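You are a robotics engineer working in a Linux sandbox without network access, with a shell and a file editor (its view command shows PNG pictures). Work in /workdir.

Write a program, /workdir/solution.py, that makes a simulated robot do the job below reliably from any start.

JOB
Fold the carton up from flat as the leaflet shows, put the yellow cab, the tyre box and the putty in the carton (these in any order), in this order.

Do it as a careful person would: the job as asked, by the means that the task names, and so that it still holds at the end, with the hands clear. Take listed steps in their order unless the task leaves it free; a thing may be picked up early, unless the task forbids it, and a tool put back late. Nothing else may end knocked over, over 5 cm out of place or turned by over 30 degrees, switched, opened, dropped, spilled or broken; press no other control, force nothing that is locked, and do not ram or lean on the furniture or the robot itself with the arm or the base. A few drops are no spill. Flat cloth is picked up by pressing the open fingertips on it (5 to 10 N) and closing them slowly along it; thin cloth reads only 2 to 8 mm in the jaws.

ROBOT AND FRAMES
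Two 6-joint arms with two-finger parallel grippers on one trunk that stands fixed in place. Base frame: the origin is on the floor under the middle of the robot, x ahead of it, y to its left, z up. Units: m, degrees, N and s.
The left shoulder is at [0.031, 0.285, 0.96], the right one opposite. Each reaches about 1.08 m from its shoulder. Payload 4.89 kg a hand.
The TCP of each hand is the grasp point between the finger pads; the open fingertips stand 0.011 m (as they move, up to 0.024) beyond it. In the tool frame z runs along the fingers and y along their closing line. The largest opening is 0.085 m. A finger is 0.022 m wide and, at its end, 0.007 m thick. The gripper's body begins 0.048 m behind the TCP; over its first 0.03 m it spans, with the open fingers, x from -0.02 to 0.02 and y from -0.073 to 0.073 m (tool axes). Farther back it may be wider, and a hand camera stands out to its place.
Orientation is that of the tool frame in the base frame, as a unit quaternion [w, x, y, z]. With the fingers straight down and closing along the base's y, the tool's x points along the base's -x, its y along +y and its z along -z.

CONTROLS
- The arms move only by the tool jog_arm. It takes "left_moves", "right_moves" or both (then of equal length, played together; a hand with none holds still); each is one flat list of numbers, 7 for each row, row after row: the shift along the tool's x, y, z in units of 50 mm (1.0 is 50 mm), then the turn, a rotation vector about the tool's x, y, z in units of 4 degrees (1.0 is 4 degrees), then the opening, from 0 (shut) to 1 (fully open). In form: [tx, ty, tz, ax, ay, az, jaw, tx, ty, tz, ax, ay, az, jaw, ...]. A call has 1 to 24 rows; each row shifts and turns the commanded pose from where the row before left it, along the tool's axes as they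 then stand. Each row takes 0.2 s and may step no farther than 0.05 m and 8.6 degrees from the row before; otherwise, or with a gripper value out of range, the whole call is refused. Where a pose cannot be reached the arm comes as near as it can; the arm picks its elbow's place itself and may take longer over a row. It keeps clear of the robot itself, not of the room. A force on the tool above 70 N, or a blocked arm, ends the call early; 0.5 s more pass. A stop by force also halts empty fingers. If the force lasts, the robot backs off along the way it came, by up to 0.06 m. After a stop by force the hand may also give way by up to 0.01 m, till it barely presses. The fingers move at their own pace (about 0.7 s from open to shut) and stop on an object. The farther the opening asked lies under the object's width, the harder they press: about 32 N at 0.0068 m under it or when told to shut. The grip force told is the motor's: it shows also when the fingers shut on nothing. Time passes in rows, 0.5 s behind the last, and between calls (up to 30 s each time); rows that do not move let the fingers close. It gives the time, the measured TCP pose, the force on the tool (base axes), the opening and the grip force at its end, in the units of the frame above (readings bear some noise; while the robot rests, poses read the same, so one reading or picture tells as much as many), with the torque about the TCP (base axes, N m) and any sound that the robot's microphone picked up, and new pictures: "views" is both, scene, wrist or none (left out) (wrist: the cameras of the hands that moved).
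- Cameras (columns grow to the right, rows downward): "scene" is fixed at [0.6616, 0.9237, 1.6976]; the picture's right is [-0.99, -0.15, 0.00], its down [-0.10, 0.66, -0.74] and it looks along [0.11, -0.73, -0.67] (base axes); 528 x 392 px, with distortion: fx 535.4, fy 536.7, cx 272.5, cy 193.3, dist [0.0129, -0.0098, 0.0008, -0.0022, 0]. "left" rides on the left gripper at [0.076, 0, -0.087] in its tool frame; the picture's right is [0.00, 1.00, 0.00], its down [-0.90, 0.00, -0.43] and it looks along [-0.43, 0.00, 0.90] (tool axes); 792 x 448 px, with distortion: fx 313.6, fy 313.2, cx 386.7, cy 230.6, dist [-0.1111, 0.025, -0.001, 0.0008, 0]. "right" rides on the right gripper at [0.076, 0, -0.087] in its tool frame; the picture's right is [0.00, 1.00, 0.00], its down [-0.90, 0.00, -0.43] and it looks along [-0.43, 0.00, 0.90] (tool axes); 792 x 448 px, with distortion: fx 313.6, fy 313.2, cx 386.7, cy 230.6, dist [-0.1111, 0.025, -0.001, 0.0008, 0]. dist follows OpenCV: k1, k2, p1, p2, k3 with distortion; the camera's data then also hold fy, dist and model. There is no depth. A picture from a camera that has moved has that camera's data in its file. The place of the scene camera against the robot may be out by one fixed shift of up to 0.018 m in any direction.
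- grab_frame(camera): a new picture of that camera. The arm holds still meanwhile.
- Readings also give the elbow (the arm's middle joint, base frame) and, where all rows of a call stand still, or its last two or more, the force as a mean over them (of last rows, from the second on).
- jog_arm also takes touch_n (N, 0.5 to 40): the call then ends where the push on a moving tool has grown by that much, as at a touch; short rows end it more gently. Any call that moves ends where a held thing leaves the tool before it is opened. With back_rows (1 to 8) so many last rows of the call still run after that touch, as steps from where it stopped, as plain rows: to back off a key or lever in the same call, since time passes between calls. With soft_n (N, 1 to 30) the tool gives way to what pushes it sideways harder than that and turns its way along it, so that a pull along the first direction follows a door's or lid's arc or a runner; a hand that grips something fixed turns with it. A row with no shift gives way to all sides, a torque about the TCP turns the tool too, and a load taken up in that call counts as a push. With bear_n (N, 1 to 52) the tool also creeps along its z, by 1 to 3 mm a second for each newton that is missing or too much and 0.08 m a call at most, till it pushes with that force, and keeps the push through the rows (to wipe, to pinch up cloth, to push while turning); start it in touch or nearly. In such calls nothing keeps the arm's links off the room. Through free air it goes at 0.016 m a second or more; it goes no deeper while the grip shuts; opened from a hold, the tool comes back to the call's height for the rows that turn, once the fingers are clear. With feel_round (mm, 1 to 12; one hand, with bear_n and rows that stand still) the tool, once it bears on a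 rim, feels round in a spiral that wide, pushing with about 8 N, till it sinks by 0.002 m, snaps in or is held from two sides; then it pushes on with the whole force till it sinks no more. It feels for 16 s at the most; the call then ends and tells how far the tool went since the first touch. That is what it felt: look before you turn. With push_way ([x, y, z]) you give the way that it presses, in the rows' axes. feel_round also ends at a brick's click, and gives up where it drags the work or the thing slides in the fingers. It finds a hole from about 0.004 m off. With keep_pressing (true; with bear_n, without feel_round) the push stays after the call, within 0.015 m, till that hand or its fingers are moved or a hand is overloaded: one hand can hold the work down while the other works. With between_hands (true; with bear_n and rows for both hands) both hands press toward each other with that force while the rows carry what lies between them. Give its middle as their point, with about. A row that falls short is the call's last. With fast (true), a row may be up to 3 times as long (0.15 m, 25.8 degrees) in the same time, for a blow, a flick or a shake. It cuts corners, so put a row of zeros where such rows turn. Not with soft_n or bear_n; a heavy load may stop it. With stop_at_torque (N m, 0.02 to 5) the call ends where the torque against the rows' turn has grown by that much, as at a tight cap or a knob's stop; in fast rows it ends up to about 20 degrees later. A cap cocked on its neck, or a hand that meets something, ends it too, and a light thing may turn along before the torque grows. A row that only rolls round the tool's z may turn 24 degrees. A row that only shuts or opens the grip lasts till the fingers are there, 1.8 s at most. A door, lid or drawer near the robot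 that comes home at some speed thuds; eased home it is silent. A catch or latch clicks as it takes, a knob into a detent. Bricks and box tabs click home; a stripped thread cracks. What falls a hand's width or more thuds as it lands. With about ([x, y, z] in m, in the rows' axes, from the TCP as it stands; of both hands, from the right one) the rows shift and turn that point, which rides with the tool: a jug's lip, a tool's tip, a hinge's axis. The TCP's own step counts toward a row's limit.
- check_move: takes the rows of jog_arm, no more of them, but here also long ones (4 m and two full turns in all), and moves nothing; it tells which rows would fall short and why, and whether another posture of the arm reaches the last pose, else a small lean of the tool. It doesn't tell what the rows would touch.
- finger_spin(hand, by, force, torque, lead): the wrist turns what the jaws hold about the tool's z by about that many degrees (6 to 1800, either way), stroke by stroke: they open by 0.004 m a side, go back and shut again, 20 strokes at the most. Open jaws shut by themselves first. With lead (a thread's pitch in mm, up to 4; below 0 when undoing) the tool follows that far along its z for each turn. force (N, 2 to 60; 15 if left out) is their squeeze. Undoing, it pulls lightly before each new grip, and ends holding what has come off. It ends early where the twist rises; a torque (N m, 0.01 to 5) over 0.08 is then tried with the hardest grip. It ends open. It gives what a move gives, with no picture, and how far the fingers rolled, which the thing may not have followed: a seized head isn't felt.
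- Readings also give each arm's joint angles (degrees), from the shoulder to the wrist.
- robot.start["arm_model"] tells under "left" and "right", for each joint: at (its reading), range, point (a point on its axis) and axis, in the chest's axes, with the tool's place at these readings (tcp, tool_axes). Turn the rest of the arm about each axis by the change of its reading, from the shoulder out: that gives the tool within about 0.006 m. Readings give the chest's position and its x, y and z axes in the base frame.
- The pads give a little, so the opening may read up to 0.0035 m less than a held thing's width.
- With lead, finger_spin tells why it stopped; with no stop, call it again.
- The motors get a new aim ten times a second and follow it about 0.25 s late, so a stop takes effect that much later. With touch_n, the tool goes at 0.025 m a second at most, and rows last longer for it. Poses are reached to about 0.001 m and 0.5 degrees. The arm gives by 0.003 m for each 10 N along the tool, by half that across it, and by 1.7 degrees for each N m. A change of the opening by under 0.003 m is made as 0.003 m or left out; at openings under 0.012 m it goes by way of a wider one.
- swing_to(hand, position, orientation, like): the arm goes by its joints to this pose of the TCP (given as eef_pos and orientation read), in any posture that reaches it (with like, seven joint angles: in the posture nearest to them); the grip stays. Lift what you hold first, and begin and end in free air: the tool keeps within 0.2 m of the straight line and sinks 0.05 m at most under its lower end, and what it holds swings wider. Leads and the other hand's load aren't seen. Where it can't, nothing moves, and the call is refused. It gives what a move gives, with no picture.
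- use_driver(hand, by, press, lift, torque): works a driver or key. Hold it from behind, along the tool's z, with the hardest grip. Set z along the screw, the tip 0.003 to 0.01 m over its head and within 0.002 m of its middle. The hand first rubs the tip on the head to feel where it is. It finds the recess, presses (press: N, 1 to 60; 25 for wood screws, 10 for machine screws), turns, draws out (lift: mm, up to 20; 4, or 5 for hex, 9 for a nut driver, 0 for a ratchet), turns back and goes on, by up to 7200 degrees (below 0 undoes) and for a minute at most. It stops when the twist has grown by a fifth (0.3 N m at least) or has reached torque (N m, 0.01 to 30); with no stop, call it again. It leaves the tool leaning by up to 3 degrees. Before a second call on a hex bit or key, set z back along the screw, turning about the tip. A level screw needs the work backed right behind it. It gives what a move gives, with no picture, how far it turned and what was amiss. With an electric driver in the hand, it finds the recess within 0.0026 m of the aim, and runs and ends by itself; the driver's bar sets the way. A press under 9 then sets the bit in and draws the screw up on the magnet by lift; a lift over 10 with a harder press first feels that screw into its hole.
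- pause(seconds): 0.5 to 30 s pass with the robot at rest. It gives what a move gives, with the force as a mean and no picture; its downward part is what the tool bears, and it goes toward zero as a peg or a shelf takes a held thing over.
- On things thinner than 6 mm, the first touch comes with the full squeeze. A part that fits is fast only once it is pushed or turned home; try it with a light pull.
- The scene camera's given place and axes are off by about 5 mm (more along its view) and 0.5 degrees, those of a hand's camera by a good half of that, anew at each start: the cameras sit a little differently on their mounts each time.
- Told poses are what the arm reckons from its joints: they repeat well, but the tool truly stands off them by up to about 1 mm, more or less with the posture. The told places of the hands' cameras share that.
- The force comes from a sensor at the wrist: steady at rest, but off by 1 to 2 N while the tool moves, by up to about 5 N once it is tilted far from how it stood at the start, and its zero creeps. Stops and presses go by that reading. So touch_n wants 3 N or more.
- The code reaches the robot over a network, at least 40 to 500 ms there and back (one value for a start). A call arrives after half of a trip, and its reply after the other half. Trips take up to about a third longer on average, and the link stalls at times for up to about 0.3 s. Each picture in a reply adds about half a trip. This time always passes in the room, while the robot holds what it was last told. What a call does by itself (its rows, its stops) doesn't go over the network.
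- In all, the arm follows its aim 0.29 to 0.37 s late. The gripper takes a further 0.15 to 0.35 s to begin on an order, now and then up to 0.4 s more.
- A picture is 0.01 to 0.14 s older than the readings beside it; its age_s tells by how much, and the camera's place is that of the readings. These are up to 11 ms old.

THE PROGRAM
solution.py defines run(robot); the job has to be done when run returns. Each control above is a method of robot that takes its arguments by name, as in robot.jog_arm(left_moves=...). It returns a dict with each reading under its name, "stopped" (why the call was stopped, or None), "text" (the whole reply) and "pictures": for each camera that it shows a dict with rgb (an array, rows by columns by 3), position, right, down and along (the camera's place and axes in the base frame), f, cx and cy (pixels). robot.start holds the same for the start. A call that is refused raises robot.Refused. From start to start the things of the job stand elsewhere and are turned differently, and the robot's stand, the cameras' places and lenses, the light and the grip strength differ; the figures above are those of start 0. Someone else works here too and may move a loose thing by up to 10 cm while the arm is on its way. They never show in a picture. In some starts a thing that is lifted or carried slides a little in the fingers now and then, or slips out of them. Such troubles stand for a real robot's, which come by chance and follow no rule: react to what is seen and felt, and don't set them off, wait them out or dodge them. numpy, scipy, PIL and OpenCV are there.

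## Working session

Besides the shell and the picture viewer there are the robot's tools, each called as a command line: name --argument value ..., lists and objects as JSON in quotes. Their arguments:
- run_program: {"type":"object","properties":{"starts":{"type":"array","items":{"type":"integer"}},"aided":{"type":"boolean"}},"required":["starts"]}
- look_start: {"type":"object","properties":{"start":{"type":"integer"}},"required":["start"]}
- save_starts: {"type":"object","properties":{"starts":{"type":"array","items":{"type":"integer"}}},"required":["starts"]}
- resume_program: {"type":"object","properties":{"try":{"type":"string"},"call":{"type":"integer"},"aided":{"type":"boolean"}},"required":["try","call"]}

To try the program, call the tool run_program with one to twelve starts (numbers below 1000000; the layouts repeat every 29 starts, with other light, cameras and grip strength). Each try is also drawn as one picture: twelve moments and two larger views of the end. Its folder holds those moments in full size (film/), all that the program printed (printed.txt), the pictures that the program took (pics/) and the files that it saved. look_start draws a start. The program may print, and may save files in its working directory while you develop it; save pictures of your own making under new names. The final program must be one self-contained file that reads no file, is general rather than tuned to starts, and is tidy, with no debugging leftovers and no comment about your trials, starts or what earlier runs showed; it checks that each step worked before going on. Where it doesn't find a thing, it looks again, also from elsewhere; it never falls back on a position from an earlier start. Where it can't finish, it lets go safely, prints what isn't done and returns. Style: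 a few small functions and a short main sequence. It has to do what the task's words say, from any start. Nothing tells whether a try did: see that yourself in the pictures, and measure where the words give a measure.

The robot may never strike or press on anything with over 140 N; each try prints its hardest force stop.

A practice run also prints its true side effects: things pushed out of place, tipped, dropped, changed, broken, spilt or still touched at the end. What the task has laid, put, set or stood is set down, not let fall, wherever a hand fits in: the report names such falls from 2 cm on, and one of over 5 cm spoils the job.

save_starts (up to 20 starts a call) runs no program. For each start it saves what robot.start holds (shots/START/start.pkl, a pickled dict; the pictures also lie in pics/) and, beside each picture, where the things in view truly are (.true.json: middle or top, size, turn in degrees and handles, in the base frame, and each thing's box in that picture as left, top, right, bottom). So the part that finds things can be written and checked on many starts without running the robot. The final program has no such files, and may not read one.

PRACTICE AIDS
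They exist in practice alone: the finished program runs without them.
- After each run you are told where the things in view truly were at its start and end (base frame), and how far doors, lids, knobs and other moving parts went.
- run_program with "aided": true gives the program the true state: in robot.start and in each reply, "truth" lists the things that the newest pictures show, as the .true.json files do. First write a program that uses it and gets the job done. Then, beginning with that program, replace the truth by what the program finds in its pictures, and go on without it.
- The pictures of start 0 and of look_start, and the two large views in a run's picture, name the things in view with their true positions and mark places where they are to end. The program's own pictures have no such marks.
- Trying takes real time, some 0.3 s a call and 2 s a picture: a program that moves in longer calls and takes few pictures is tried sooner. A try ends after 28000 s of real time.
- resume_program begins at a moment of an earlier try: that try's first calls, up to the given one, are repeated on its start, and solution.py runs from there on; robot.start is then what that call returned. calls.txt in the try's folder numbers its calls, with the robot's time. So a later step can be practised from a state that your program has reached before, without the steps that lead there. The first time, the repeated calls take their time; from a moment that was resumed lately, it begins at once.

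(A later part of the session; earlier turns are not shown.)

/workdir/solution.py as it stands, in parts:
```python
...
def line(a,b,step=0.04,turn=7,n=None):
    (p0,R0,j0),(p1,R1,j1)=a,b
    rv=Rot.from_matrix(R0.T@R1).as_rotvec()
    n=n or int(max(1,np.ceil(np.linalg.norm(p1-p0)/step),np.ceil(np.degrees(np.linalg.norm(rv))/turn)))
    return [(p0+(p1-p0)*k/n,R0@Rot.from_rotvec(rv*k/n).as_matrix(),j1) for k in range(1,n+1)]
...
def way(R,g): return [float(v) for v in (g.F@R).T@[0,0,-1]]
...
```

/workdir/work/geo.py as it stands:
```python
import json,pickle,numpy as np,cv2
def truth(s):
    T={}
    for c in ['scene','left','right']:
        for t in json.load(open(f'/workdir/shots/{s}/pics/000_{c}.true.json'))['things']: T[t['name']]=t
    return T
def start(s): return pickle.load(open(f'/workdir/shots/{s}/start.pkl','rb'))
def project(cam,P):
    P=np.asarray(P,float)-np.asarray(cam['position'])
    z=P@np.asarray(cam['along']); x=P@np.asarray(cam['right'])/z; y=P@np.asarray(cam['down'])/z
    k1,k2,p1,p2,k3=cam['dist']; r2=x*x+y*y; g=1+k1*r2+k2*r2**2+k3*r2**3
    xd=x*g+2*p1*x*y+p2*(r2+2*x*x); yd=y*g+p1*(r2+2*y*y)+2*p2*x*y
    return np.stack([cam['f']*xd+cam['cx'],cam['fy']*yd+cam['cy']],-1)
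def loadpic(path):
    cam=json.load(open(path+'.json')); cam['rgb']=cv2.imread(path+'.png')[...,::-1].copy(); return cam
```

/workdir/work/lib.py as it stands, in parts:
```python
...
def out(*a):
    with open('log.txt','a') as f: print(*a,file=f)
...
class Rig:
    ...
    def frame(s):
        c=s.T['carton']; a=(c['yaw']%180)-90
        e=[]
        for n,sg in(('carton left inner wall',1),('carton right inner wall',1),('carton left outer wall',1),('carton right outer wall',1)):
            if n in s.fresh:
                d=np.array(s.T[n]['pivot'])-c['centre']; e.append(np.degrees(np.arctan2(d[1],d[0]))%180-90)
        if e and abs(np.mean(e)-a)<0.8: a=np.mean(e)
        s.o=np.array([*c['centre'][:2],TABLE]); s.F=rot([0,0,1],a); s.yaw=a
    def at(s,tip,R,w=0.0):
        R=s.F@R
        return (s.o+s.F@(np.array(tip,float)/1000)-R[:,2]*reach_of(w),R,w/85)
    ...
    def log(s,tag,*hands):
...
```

```bash
mkdir -p /workdir/work/src; cd /workdir/work; cat > src/a_base.py <<'E'
"""Fold the flat carton into a tray and pack the cab, the tyre box and the putty into it.

Lengths are in mm and angles in degrees. z is the height over the table top.
The carton's own frame has its origin under the middle of its floor, X across it
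(away from the robot) and Y along it (to the left).
"""
from collections import namedtuple
from itertools import product

import cv2
import numpy as np
from numpy.linalg import inv, norm
from scipy.ndimage import gaussian_filter1d
from scipy.optimize import least_squares
from scipy.spatial.transform import Rotation

TABLE_TOP = np.array([0.0, 0.0, 740.0])
SIDE = {"left": 1, "right": -1}
OTHER = {"left": "right", "right": "left"}
OPEN = 85.0


class Stuck(Exception):
    """A step that did not work."""


# ---------------------------------------------------------------- geometry

def cos_sin(angle):
    return np.cos(np.radians(angle)), np.sin(np.radians(angle))


def turn(axis, angle):
    return Rotation.from_euler(axis, angle, degrees=True).as_matrix()


def pose(position, axes=np.eye(3)):
    matrix = np.eye(4)
    matrix[:3, :3], matrix[:3, 3] = axes, position
    return matrix


def place(x, y, yaw=0.0):
    """A frame that lies on the table."""
    return pose([x, y, 0.0], turn("z", yaw))


def yaw_of(frame):
    return np.degrees(np.arctan2(frame[1, 0], frame[0, 0]))


def apply(frame, points):
    return np.asarray(points, float) @ frame[:3, :3].T + frame[:3, 3]


def nudge(six):
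    """A small shift and turn, given as three lengths and a rotation vector."""
    return pose(six[:3], Rotation.from_rotvec(six[3:], degrees=True).as_matrix())


def grid(xs, ys, z=0.0):
    return np.stack(np.broadcast_arrays(xs[:, None], ys[None, :], z), axis=-1)

E
cat > src/b_see.py <<'E'

# ---------------------------------------------------------------- seeing

Mark = namedtuple("Mark", "middle normal half kind")


def marks(kind, x, y, normal, half, ends=(1, -1), z=3.0):
    """A short dark line or a light-to-dark edge of the carton, mirrored to both sides."""
    return [Mark(np.array([f * x, s * y, z]), np.array([f * normal[0], s * normal[1], 0.0]), half, kind)
            for f in (1, -1) for s in ends]


def end_marks(*ends):
    """What shows of these ends while they lie flat: the slots and the outer panel."""
    return (marks("line", 35, 101, (0, 1), 11, ends) + marks("edge", 35, 101, (1, 0), 1, ends)[:0]
            + marks("edge", 20.5, 101, (1, 0), 1, ends) + marks("edge", 49.5, 101, (-1, 0), 1, ends)
            + marks("line", 30, 174.7, (0, 1), 25, ends) + marks("edge", 61.7, 208, (1, 0.05), 24, ends)
            + marks("edge", 10, 238.5, (0, 1), 8, ends))


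BLANK = (end_marks(1, -1) + marks("line", 66.5, 45, (1, 0), 40) + marks("edge", 130, 50, (1, 0), 45)
         + marks("line", 68, 135, (1, 0), 24) + marks("line", 98, 105, (0, 1), 24)
         + marks("edge", 90, 165.5, (0, 1), 17))


class View:
    """A picture from a wrist camera, with the hand blanked out."""

    def __init__(self, picture, trim=np.zeros(6)):
        axes = np.column_stack([picture[axis] for axis in ("right", "down", "along")])
        self.told = pose(1000 * np.array(picture["position"]) - TABLE_TOP, axes)
        self.camera = self.told @ nudge(trim)
        self.lens = np.array([[picture["f"], 0, picture["cx"]], [0, picture["fy"], picture["cy"]], [0, 0, 1]])
        self.dist = np.array(picture["dist"], float)
        self.rgb = np.asarray(picture["rgb"], np.float32) + 4
        grey = self.rgb.mean(axis=2)
        dark = cv2.blur(self.rgb.max(axis=2), (5, 5)) < 0.42 * np.percentile(grey, 70)
        dark[:int(picture["cy"])] = False
        _, label = cv2.connectedComponents(dark.astype(np.uint8))
        hand = dark & np.isin(label, label[-1])
        self.hand = cv2.dilate(hand.astype(np.uint8), np.ones((13, 13))) > 0
        self.light = np.where(self.hand, np.nan, np.log(grey)).astype(np.float32)

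    def sample(self, image, points):
        """The image's values at a 2-D array of points; NaN where they are out of sight."""
        x, y, depth = np.moveaxis(apply(inv(self.camera), points), -1, 0)
        x, y = x / np.maximum(depth, 1), y / np.maximum(depth, 1)
        k1, k2, p1, p2, k3 = self.dist
        r2 = x * x + y * y
        gain = np.where((r2 < 4) & (depth > 1), 1 + r2 * (k1 + r2 * (k2 + r2 * k3)), 1e3)
        u = self.lens[0, 0] * (x * gain + 2 * p1 * x * y + p2 * (r2 + 2 * x * x)) + self.lens[0, 2]
        v = self.lens[1, 1] * (y * gain + p1 * (r2 + 2 * y * y) + 2 * p2 * x * y) + self.lens[1, 2]
        return cv2.remap(image, u.astype(np.float32), v.astype(np.float32), cv2.INTER_LINEAR,
                         borderValue=(np.nan,) * 3)


def search(view, pattern, near, radius, turns):
    """The place within a radius, and within these turns, at which the pattern fits the picture best."""
    cell, size = 2.0, 260
    ticks = np.arange(-radius - size, radius + size + 1, cell)
    top = view.sample(view.light, apply(near, grid(ticks, ticks, pattern[0].middle[2])))
    seen = np.isfinite(top).astype(np.float32)
    top = np.nan_to_num(top)
    around = cv2.GaussianBlur(top, (0, 0), 3) / (cv2.GaussianBlur(seen, (0, 0), 3) + 1e-6)
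    relief = np.clip(top - around, -0.08, 0.04) * seen
    dots = np.array([[*(m.middle + along * np.cross(m.normal, [0, 0, 1]) + across * m.normal), weight]
                     for m in pattern for along in np.arange(-m.half, m.half + 1, cell)
                     for across, weight in {"line": ((0, -2), (-5, 1), (5, 1)), "edge": ((-2.5, 1), (2.5, -1))}[m.kind]])
    best = (-np.inf, near)
    for yaw in turns:
        cells = np.round((apply(place(0, 0, yaw), dots[:, :3]) + size) / cell).astype(int)
        stencil = np.zeros((int(2 * size / cell) + 1,) * 2, np.float32)
        np.add.at(stencil, (cells[:, 0], cells[:, 1]), dots[:, 3])
        _, score, _, (col, row) = cv2.minMaxLoc(cv2.matchTemplate(relief, stencil, cv2.TM_CCORR))
        if score > best[0]:
            best = (score, near @ place(cell * row - radius, cell * col - radius, yaw))
    return best[1]


def sight_marks(view, pattern, carton, span):
    """The marks that show within span of where they are due, each with its ray in the camera's axes."""
    across = np.arange(-span - 5, span + 5.1, 0.25)
    found = []
    for mark in pattern:
        along = np.arange(-mark.half, mark.half + 0.1)[:, None, None] * np.cross(mark.normal, [0, 0, 1])
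        strip = view.sample(view.light, apply(carton, mark.middle + along + across[:, None] * mark.normal))
        whole = np.isfinite(strip).all(axis=1)
        if whole.mean() < 0.6:
            continue
        profile = strip[whole].mean(axis=0)
        if mark.kind == "line":
            reply = gaussian_filter1d(profile, 6) - gaussian_filter1d(profile, 16)
        else:
            reply = 10 * gaussian_filter1d(profile, 4, order=1)
        reply = reply[20:-20]
        best = np.argmin(reply)
        if reply[best] < -0.012 and 0 < best < len(reply) - 1:
            point = mark.middle + across[20 + best] * mark.normal
            found.append((mark, apply(inv(view.camera) @ carton, point)))
    return found


def misfit(found, camera, carton):
    """How far each sighted mark lies from its place on the carton."""
    eye = inv(carton) @ camera
    rays = np.array([ray for _, ray in found]) @ eye[:3, :3].T
    middles, normals = np.array([m.middle for m, _ in found]), np.array([m.normal for m, _ in found])
    points = eye[:3, 3] + rays * ((middles[:, 2] - eye[2, 3]) / rays[:, 2])[:, None]
    return np.sum((points - middles) * normals, axis=1)


def fit_carton(views, pattern, carton, calibrate=False):
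    """The carton's exact place, the share of marks that agree with it, and the camera's own error."""
    trim, leeway = np.zeros(6), np.array([3, 3, 3, 0.3, 0.3, 0.3])
    for span in (7, 3):
        sighted = [(view, sight_marks(view, pattern, carton, span)) for view in views]
        sighted = [(view, found) for view, found in sighted if found]
        if not sighted:
            return carton, 0.0, trim

        def errors(x):
            moved = carton @ place(*x[:3])
            gaps = [misfit(found, view.told @ nudge(x[3:]) if calibrate else view.camera, moved)
                    for view, found in sighted]
            return np.concatenate(gaps + [0.5 * x[3:] / leeway])

        fit = least_squares(errors, np.r_[0, 0, 0, trim], loss="soft_l1", f_scale=0.5)
        carton, trim = carton @ place(*fit.x[:3]), fit.x[3:]
        for view in views if calibrate else ():
            view.camera = view.told @ nudge(trim)
    return carton, np.sum(np.abs(fit.fun[:-6]) < 1.5) / (len(views) * len(pattern)), trim

E
cat > t1.py <<'E'
exec(open('src/a_base.py').read()+open('src/b_see.py').read())
from geo import truth,start
import time
np.set_printoptions(precision=1,suppress=True,linewidth=200)
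def true_place(T):
    c=T['carton']; e=[]
    a,b=T.get('carton left inner wall'),T.get('carton right inner wall')
    yaw=c['yaw']%180-90
    if a and b:
        d=np.array(a['pivot'])-b['pivot']; yaw=np.degrees(np.arctan2(d[1],d[0]))%180-90
    return place(c['centre'][0]*1000,c['centre'][1]*1000,yaw)
if __name__=='__main__':
  for s in range(29):
    st=start(s); C=true_place(truth(s)); o=f'{s}'
    for h in SIDE:
        t=time.time(); v=View(st['pictures'][h]); c=search(v,BLANK,place(800,150),300,np.arange(-90,90,2.)); 
        d0=inv(C)@c
        c,q,trim=fit_carton([v],BLANK,c,True); d=inv(C)@c
        o+=f' | {h} coarse {d0[:2,3]} {yaw_of(d0):.1f} fine {d[:2,3]} {yaw_of(d):.1f} q {q:.2f} t {time.time()-t:.1f}'
    print(o)
E
python t1.py
```

```text
0 | left coarse [ 0.6 -0.8] -0.4 fine [ 3.9 -2.4] 0.1 q 0.82 t 0.8 | right coarse [ 2.8 10.3] -0.4 fine [ 1.3 -0.3] -0.0 q 0.59 t 0.8
1 | left coarse [-4.2 -1.4] 0.0 fine [-1.5  1.3] 0.7 q 0.64 t 0.8 | right coarse [-6.8 -5.1] 2.0 fine [-6.8 -0.1] 0.8 q 0.50 t 0.8
2 | left coarse [-3.3  1.4] 0.5 fine [1.  0.4] -0.5 q 0.80 t 0.8 | right coarse [-8.8 -1.6] 0.5 fine [-7.6  0.6] 0.4 q 0.52 t 0.8
3 | left coarse [1.3 0.7] 0.8 fine [0.3 3.7] -0.0 q 0.68 t 0.8 | right coarse [ -4.8 -12.1] 0.8 fine [ 2.4 -3.1] 0.3 q 0.64 t 0.8
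4 | left coarse [-2. -1.] 1.0 fine [-2.3  1.2] 0.6 q 0.82 t 0.8 | right coarse [-0.1  5. ] 1.0 fine [-1.4  0.8] 0.9 q 0.59 t 0.8
5 | left coarse [-3.2 -4.6] 0.0 fine [-1.  -6.4] -0.3 q 0.73 t 0.8 | right coarse [ -3.8 -12.9] 0.0 fine [-0.3 -5. ] -0.2 q 0.50 t 0.8
6 | left coarse [ 3.  -0.1] 0.7 fine [0.3 1.9] -0.1 q 0.77 t 0.8 | right coarse [ 3.  -2.1] 0.7 fine [7.3 1.1] 0.0 q 0.59 t 0.8
7 | left coarse [5.3 2.5] 0.7 fine [6.2 2.7] -0.2 q 0.80 t 0.7 | right coarse [-5.1 -0.5] 0.7 fine [-2.2 -1.5] 0.0 q 0.55 t 0.7
8 | left coarse [-4.4  0.7] -0.5 fine [-1.4 -0.9] 0.0 q 0.80 t 0.7 | right coarse [-1.3 -2.5] -0.5 fine [1.5 0.7] 0.0 q 0.61 t 0.7
9 | left coarse [ 0.8 -2.1] -0.8 fine [-1.  -2.1] -0.5 q 0.68 t 0.8 | right coarse [-5.7 -7.6] 1.2 fine [-1.5 -1.4] 0.1 q 0.57 t 0.8
10 | left coarse [-4.1 -0.7] -0.0 fine [-0. -0.] 0.0 q 0.75 t 0.7 | right coarse [0.5 7. ] -0.0 fine [-0.8  0.1] -0.0 q 0.75 t 0.7
11 | left coarse [-5.3 -1. ] 1.0 fine [2.3 1.6] 0.3 q 0.70 t 0.8 | right coarse [-7.6 -2.6] 1.0 fine [-4.4 -2.7] 0.1 q 0.45 t 0.7
12 | left coarse [ 1.5 -1.3] 0.0 fine [2.9 0.3] 0.3 q 0.77 t 0.7 | right coarse [ 1.6 -4.2] 0.0 fine [-0.7 -4.5] -0.1 q 0.75 t 0.7
13 | left coarse [1.  0.3] -1.0 fine [0.5 1.8] -0.1 q 0.77 t 0.7 | right coarse [-3.9  3.1] 1.0 fine [-3.9  0.5] 0.0 q 0.59 t 0.7
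14 | left coarse [ 0.6 -1.3] 0.3 fine [2.7 0.6] -0.0 q 0.84 t 0.7 | right coarse [-0.1 -3.2] 0.3 fine [2.1 1.1] 0.3 q 0.48 t 0.8
15 | left coarse [-103.8  119.5] -8.9 fine [-106.   118.6] -8.2 q 0.25 t 0.7 | right coarse [8.5 8.8] -0.9 fine [ 1.8 -2.7] -0.0 q 0.64 t 0.7
16 | left coarse [-2.9  0.7] -0.0 fine [-0.3 -0.1] 0.2 q 0.84 t 0.8 | right coarse [ 4.4 13.3] -0.0 fine [-2.8  1.5] 0.4 q 0.43 t 0.7
17 | left coarse [-5.5 -2.5] -0.0 fine [-3.1 -2.3] 0.4 q 0.80 t 0.7 | right coarse [-5.   0.3] -0.0 fine [-5.5 -1.3] 0.8 q 0.25 t 0.7
18 | left coarse [-3.   2.7] -0.0 fine [-2.1  1.1] -0.2 q 0.64 t 0.7 | right coarse [-3.   2.7] -0.0 fine [-0.6  2.6] 0.4 q 0.66 t 0.8
19 | left coarse [-3.8  2.3] -0.2 fine [2.2 1.8] -0.1 q 0.82 t 0.8 | right coarse [-4.3 -3.7] -0.2 fine [-1.1  1.4] 0.3 q 0.50 t 0.8
20 | left coarse [-0.8 -0.6] -0.0 fine [-1.8 -2.7] -0.2 q 0.75 t 0.7 | right coarse [-0.8 -7.8] -0.0 fine [-1.3 -3.1] -0.4 q 0.86 t 0.8
21 | left coarse [-0.3 -2.2] 0.0 fine [ 1.6 -2.3] 0.0 q 0.80 t 0.8 | right coarse [ 4.  -9.2] 0.0 fine [ 3.1 -5.7] 0.4 q 0.36 t 0.7
22 | left coarse [-3.1 -0.3] 0.0 fine [-2.3 -1.3] 0.2 q 0.77 t 0.7 | right coarse [-5.8  0.7] 0.0 fine [-4.9 -0.8] 0.5 q 0.68 t 0.7
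23 | left coarse [2.1 3.5] 0.8 fine [-0.3  3.7] 0.2 q 0.59 t 0.8 | right coarse [-9.  -5.6] 0.8 fine [-3.5 -0.6] 0.2 q 0.59 t 0.7
24 | left coarse [-10.6  -4.2] -0.0 fine [-0.8  0.9] 0.2 q 0.66 t 0.7 | right coarse [ 1.5 -5.6] -0.0 fine [ 6.  -4.7] 0.3 q 0.57 t 0.8
25 | left coarse [-2.  -0.1] 0.0 fine [-0.8 -0.8] -0.0 q 0.73 t 0.7 | right coarse [-2.7  9.8] 0.0 fine [-5.5 -0.5] 0.4 q 0.64 t 0.7
26 | left coarse [-1.2  0.7] -0.4 fine [2.5 0.9] -0.1 q 0.82 t 0.7 | right coarse [0.3 3.2] -0.4 fine [-0.8 -3.8] 0.2 q 0.39 t 0.8
27 | left coarse [-2.7  0.8] 0.2 fine [1.2 0.9] -0.0 q 0.77 t 0.8 | right coarse [-3.4 -6.4] 0.2 fine [-1.1 -0.8] 0.2 q 0.55 t 0.7
28 | left coarse [-4.1  0.1] -0.0 fine [-2.1 -0.3] -0.1 q 0.77 t 0.8 | right coarse [ 0.2 -1. ] -0.0 fine [ 2.1 -1. ] 0.3 q 0.39 t 0.8
```

```bash
cd /workdir/work; cat > src/d_rig.py <<'E'

# ---------------------------------------------------------------- moving

Goal = namedtuple("Goal", "tcp opening")


def hand_axes(pitch=0.0, lean=0.0, roll=0.0):
    """Fingers down, with the wrist leaning toward +X by pitch and toward +Y by lean."""
    return turn("x", -lean) @ turn("y", pitch) @ turn("z", roll) @ np.diag([-1.0, 1.0, -1.0])


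def tip_length(opening):
    """How far the fingertips stand beyond the TCP."""
    return np.sqrt(57.15 ** 2 - (opening / 2 - 4.9) ** 2) - 32 - 0.9 * (1 - opening / OPEN)


def tips_at(frame, point, axes=hand_axes(), opening=0.0):
    """The goal that puts the middle of the fingertips at a point of a frame."""
    return Goal(frame @ pose(point, axes) @ pose([0, 0, -tip_length(opening)]), opening)


def shifted(goal, shift):
    return Goal(pose(shift) @ goal.tcp, goal.opening)


def spare_reach(hand, goal):
    """How much farther the arm could stretch at this goal."""
    fingers = goal.tcp[:3, 2]
    wrist = goal.tcp[:3, 3] - 242 * fingers - [60, 420 * SIDE[hand], 220]
    pan = np.arctan2(wrist[1], wrist[0]) + SIDE[hand] * np.arcsin(127 / max(127, norm(wrist[:2])))
    across = np.array([-np.sin(pan), np.cos(pan), 0])
    link = np.cross(fingers, across)
    arm = wrist - 100 * link / norm(link)
    return 817 - norm(arm - across * (arm @ across))


def bearing(hand, point):
    """The direction from this hand's shoulder to a point."""
    return np.degrees(np.arctan2(point[1] - 420 * SIDE[hand], point[0] - 60))


def rows_between(start, goal, step):
    spin = Rotation.from_matrix(start.tcp[:3, :3].T @ goal.tcp[:3, :3]).as_rotvec()
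    shift = goal.tcp[:3, 3] - start.tcp[:3, 3]
    count = int(np.ceil(max(1, norm(shift) / step, np.degrees(norm(spin)) / 8)))
    return [Goal(pose(start.tcp[:3, 3] + shift * part,
                      start.tcp[:3, :3] @ Rotation.from_rotvec(spin * part).as_matrix()), goal.opening)
            for part in np.arange(1, count + 1) / count]


class Rig:
    """The two arms, moved by goals in the table's frame."""

    def __init__(self, robot):
        self.robot, self.reading = robot, robot.start
        self.aim = {hand: Goal(self.tcp(hand), OPEN) for hand in SIDE}
        self.trim = {hand: np.zeros(6) for hand in SIDE}
        self.carrying, self.clicks = False, 0

    def tcp(self, hand):
        w, x, y, z = self.reading[hand + "_orientation"]
        position = 1000 * np.array(self.reading[hand + "_eef_pos"]) - TABLE_TOP
        return pose(position, Rotation.from_quat([x, y, z, w]).as_matrix())

    def opening(self, hand):
        return 1000 * self.reading[hand + "_grip_width"]

    def tips(self, hand):
        return apply(self.tcp(hand), [0, 0, tip_length(self.opening(hand))])

    def force(self, hand):
        return np.array(self.reading[hand + "_ft_force"])

    def sync(self, *hands):
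        for hand in hands:
            self.aim[hand] = Goal(self.tcp(hand), self.aim[hand].opening)

    def look(self, hand):
        return View(self.robot.grab_frame(camera=hand)["pictures"][hand], self.trim[hand])

    def path(self, hand, goals, step):
        rows = [self.aim[hand]]
        for goal in goals:
            rows += rows_between(rows[-1], goal, step)
        return rows[1:]

    def jog(self, paths, **options):
        """One call of the arms; returns why it was stopped, if it was."""
        for hand, rows in paths.items():
            numbers = []
            for row in rows:
                change = inv(self.aim[hand].tcp) @ row.tcp
                spin = Rotation.from_matrix(change[:3, :3]).as_rotvec(degrees=True)
                numbers += [*change[:3, 3] / 50, *spin / 4, row.opening / OPEN]
                self.aim[hand] = row
            options[hand + "_moves"] = [round(float(number), 5) for number in numbers]
        self.reading = self.robot.jog_arm(views="none", **options)
        self.clicks += sum(line.count("click") for line in self.reading["text"].splitlines() if line.startswith("heard"))
        if self.reading["stopped"] or "bear_n" in options:
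            self.sync(*paths)
        return self.reading["stopped"]

    def play(self, goals, step=40, **options):
        """Move each hand through its goals, at least a row for each; returns why it stopped early, if it did."""
        paths = {hand: self.path(hand, goals[hand], step) for hand in goals}
        count = max(map(len, paths.values()))
        paths = {hand: rows + rows[-1:] * (count - len(rows)) for hand, rows in paths.items()}
        done = 0
        while done < count:
            stopped = self.jog({hand: rows[done:done + 24] for hand, rows in paths.items()}, **options)
            if stopped and "left the tool" in stopped and not self.carrying:
                row = done + int(stopped.split("row ")[1].split()[0])
                return self.play({hand: rows[min(row, count - 1):] for hand, rows in paths.items()}, step, **options)
            if stopped:
                return stopped
            done += 24
        return None

    def travel(self, goals, over=0.0):
        """Take each hand through free air to its goal, with the fingertips at this height at least on the way."""
        def lifted(goal):
            return shifted(goal, [0, 0, max(0, over - apply(goal.tcp, [0, 0, tip_length(goal.opening)])[2])])

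        routes = {}
        for hand, goal in goals.items():
            first, last = lifted(self.aim[hand]), lifted(goal)
            routes[hand] = [first, last, goal]
            if np.trace(first.tcp[:3, :3].T @ last.tcp[:3, :3]) < -0.7:
                middle = (first.tcp[:3, 3] + last.tcp[:3, 3]) / 2
                routes[hand].insert(1, Goal(pose(middle, hand_axes(roll=bearing(hand, middle))), goal.opening))
        for _ in range(3):
            stopped = self.play(routes)
            self.sync(*goals)
            if stopped:
                raise Stuck(stopped)
            routes = {hand: [goal] for hand, goal in goals.items() if norm((self.tcp(hand) - goal.tcp)[:3, 3]) > 2}
            if not routes:
                return
        raise Stuck("a hand does not get to its place")

E
cat > dev.py <<'E'

# ---- development only
import pickle,time
np.set_printoptions(precision=1,suppress=True,linewidth=220)
def out(*a):
    with open('log.txt','a') as f: print(*a,file=f)
class Spy:
    def __init__(s,robot): s.robot=robot; s.start=robot.start; s.Refused=robot.Refused; s.T={}; s.fresh=set(); s.n=0; s.r=robot.start; s.note(robot.start)
    def note(s,r):
        s.fresh=set()
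        for t in r.get('truth') or []: s.T[t['name']]=t; s.fresh.add(t['name'])
    def __getattr__(s,name):
        f=getattr(s.robot,name)
        def call(**kw):
            r=f(**kw); s.n+=1; s.note(r)
            if 'clock' in r: s.r=r
            if name=='grab_frame':
                pic=dict(r['pictures'][kw['camera']]); rgb=pic.pop('rgb')
                pickle.dump(dict(pic=pic,png=cv2.imencode('.png',np.asarray(rgb))[1],T=dict(s.T),fresh=s.fresh,hand=kw['camera'],tag=TAG[-1]),open(f'v{s.n:03d}.pkl','wb'))
            if r.get('stopped'): out(f'   [{s.n}] STOP',r['stopped'][:110])
            for l in r['text'].splitlines():
                if not l.startswith(('left','right','chest','truth','clock','stopped')) and l.strip() and name!='grab_frame': out(f'   [{s.n}]',l[:200])
            return r
        return call
    def carton(s):
        c=s.T['carton']; yaw=c['yaw']%180-90
        a,b=[n for n in('carton left inner wall','carton right inner wall')]
        for a,b in(('carton left inner wall','carton right inner wall'),):
            if a in s.fresh and b in s.fresh:
                d=np.array(s.T[a]['pivot'])-s.T[b]['pivot']; y=np.degrees(np.arctan2(d[1],d[0]))%180-90
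                if abs(y-yaw)<0.8: yaw=y
        return place(c['centre'][0]*1000,c['centre'][1]*1000,yaw)
    def parts(s):
        c=s.T['carton']; F=s.carton()[:3,:3]; res={}
        for n in s.fresh:
            t=s.T[n]
            if 'pivot' in t:
                d=F.T@(np.array(t['pivot'])-c['centre']); w=n.split()
                if w[-1]=='ear': k='e'+('L' if d[1]>0 else 'R')+('B' if d[0]>0 else 'F')
                elif w[1] in('front','back'): k='w'+('B' if d[0]>0 else 'F')
                else:
                    sign=1 if (w[1]=='right')==(np.sin(np.radians(c['yaw']))>0) else -1
                    k=('L' if sign>0 else 'R')+{'outer':'1','wall':'2','inner':'3'}[w[2]]
                res[k]=t['now']
        return ' '.join(f'{k}={v:.0f}' for k,v in sorted(res.items()) if abs(v)>0.6)
TAG=['']
def fmt(F): return f'({F[0,3]:.1f},{F[1,3]:.1f},{yaw_of(F):.1f})'
E
cat > e1.py <<'E'
def run(robot):
    spy=Spy(robot); rig=Rig(spy)
    v=View(robot.start['pictures']['left']); c=search(v,BLANK,place(800,150),300,np.arange(-90,90,2.)); c,q,_=fit_carton([v],BLANK,c)
    if q<0.3: c=spy.carton()
    rig.travel({'right':tips_at(place(700,-200),[0,0,300],opening=85)})
    TAG.append('survey'); rig.look('right')
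    views=[]
    for roll in (-80,0,80):
        rig.travel({'left':tips_at(place(*c[:2,3]),[0,0,210],hand_axes(roll=roll),85)},over=210); TAG.append('calib'); views.append(rig.look('left'))
    c,q,trim=fit_carton(views,BLANK,c,True); out('calib',fmt(c),fmt(spy.carton()),q,np.round(trim,2),spy.r['clock'])
    rig.travel({'left':tips_at(place(600,400),[0,0,250],opening=85)})
    rig.travel({'right':tips_at(place(860,-200),[0,0,300],opening=85)}); TAG.append('survey'); rig.look('right')
    for n in('yellow cab','tyre box','putty'):
        t=spy.T[n]; p=np.array(t['centre'])*1000; b=bearing('right',p); yaw=(t['yaw']-b+90)%180-90+b
        for tilt in range(0,50,5):
            if tilt: yaw=b
            g=tips_at(place(p[0],p[1],yaw),[0,0,20],hand_axes(-tilt),85); g=Goal(g.tcp@pose([0,0,-130]),85)
            if spare_reach('right',g)>15: break
        rig.travel({'right':g},over=140); TAG.append(n); rig.look('right')
    out('end',spy.r['clock'])
E
cat > mk.sh <<'E'
#!/bin/bash
cd /workdir/work; cat src/*.py "$@" > /workdir/solution.py
E
./mk.sh dev.py e1.py
```

```text
(no output)
```

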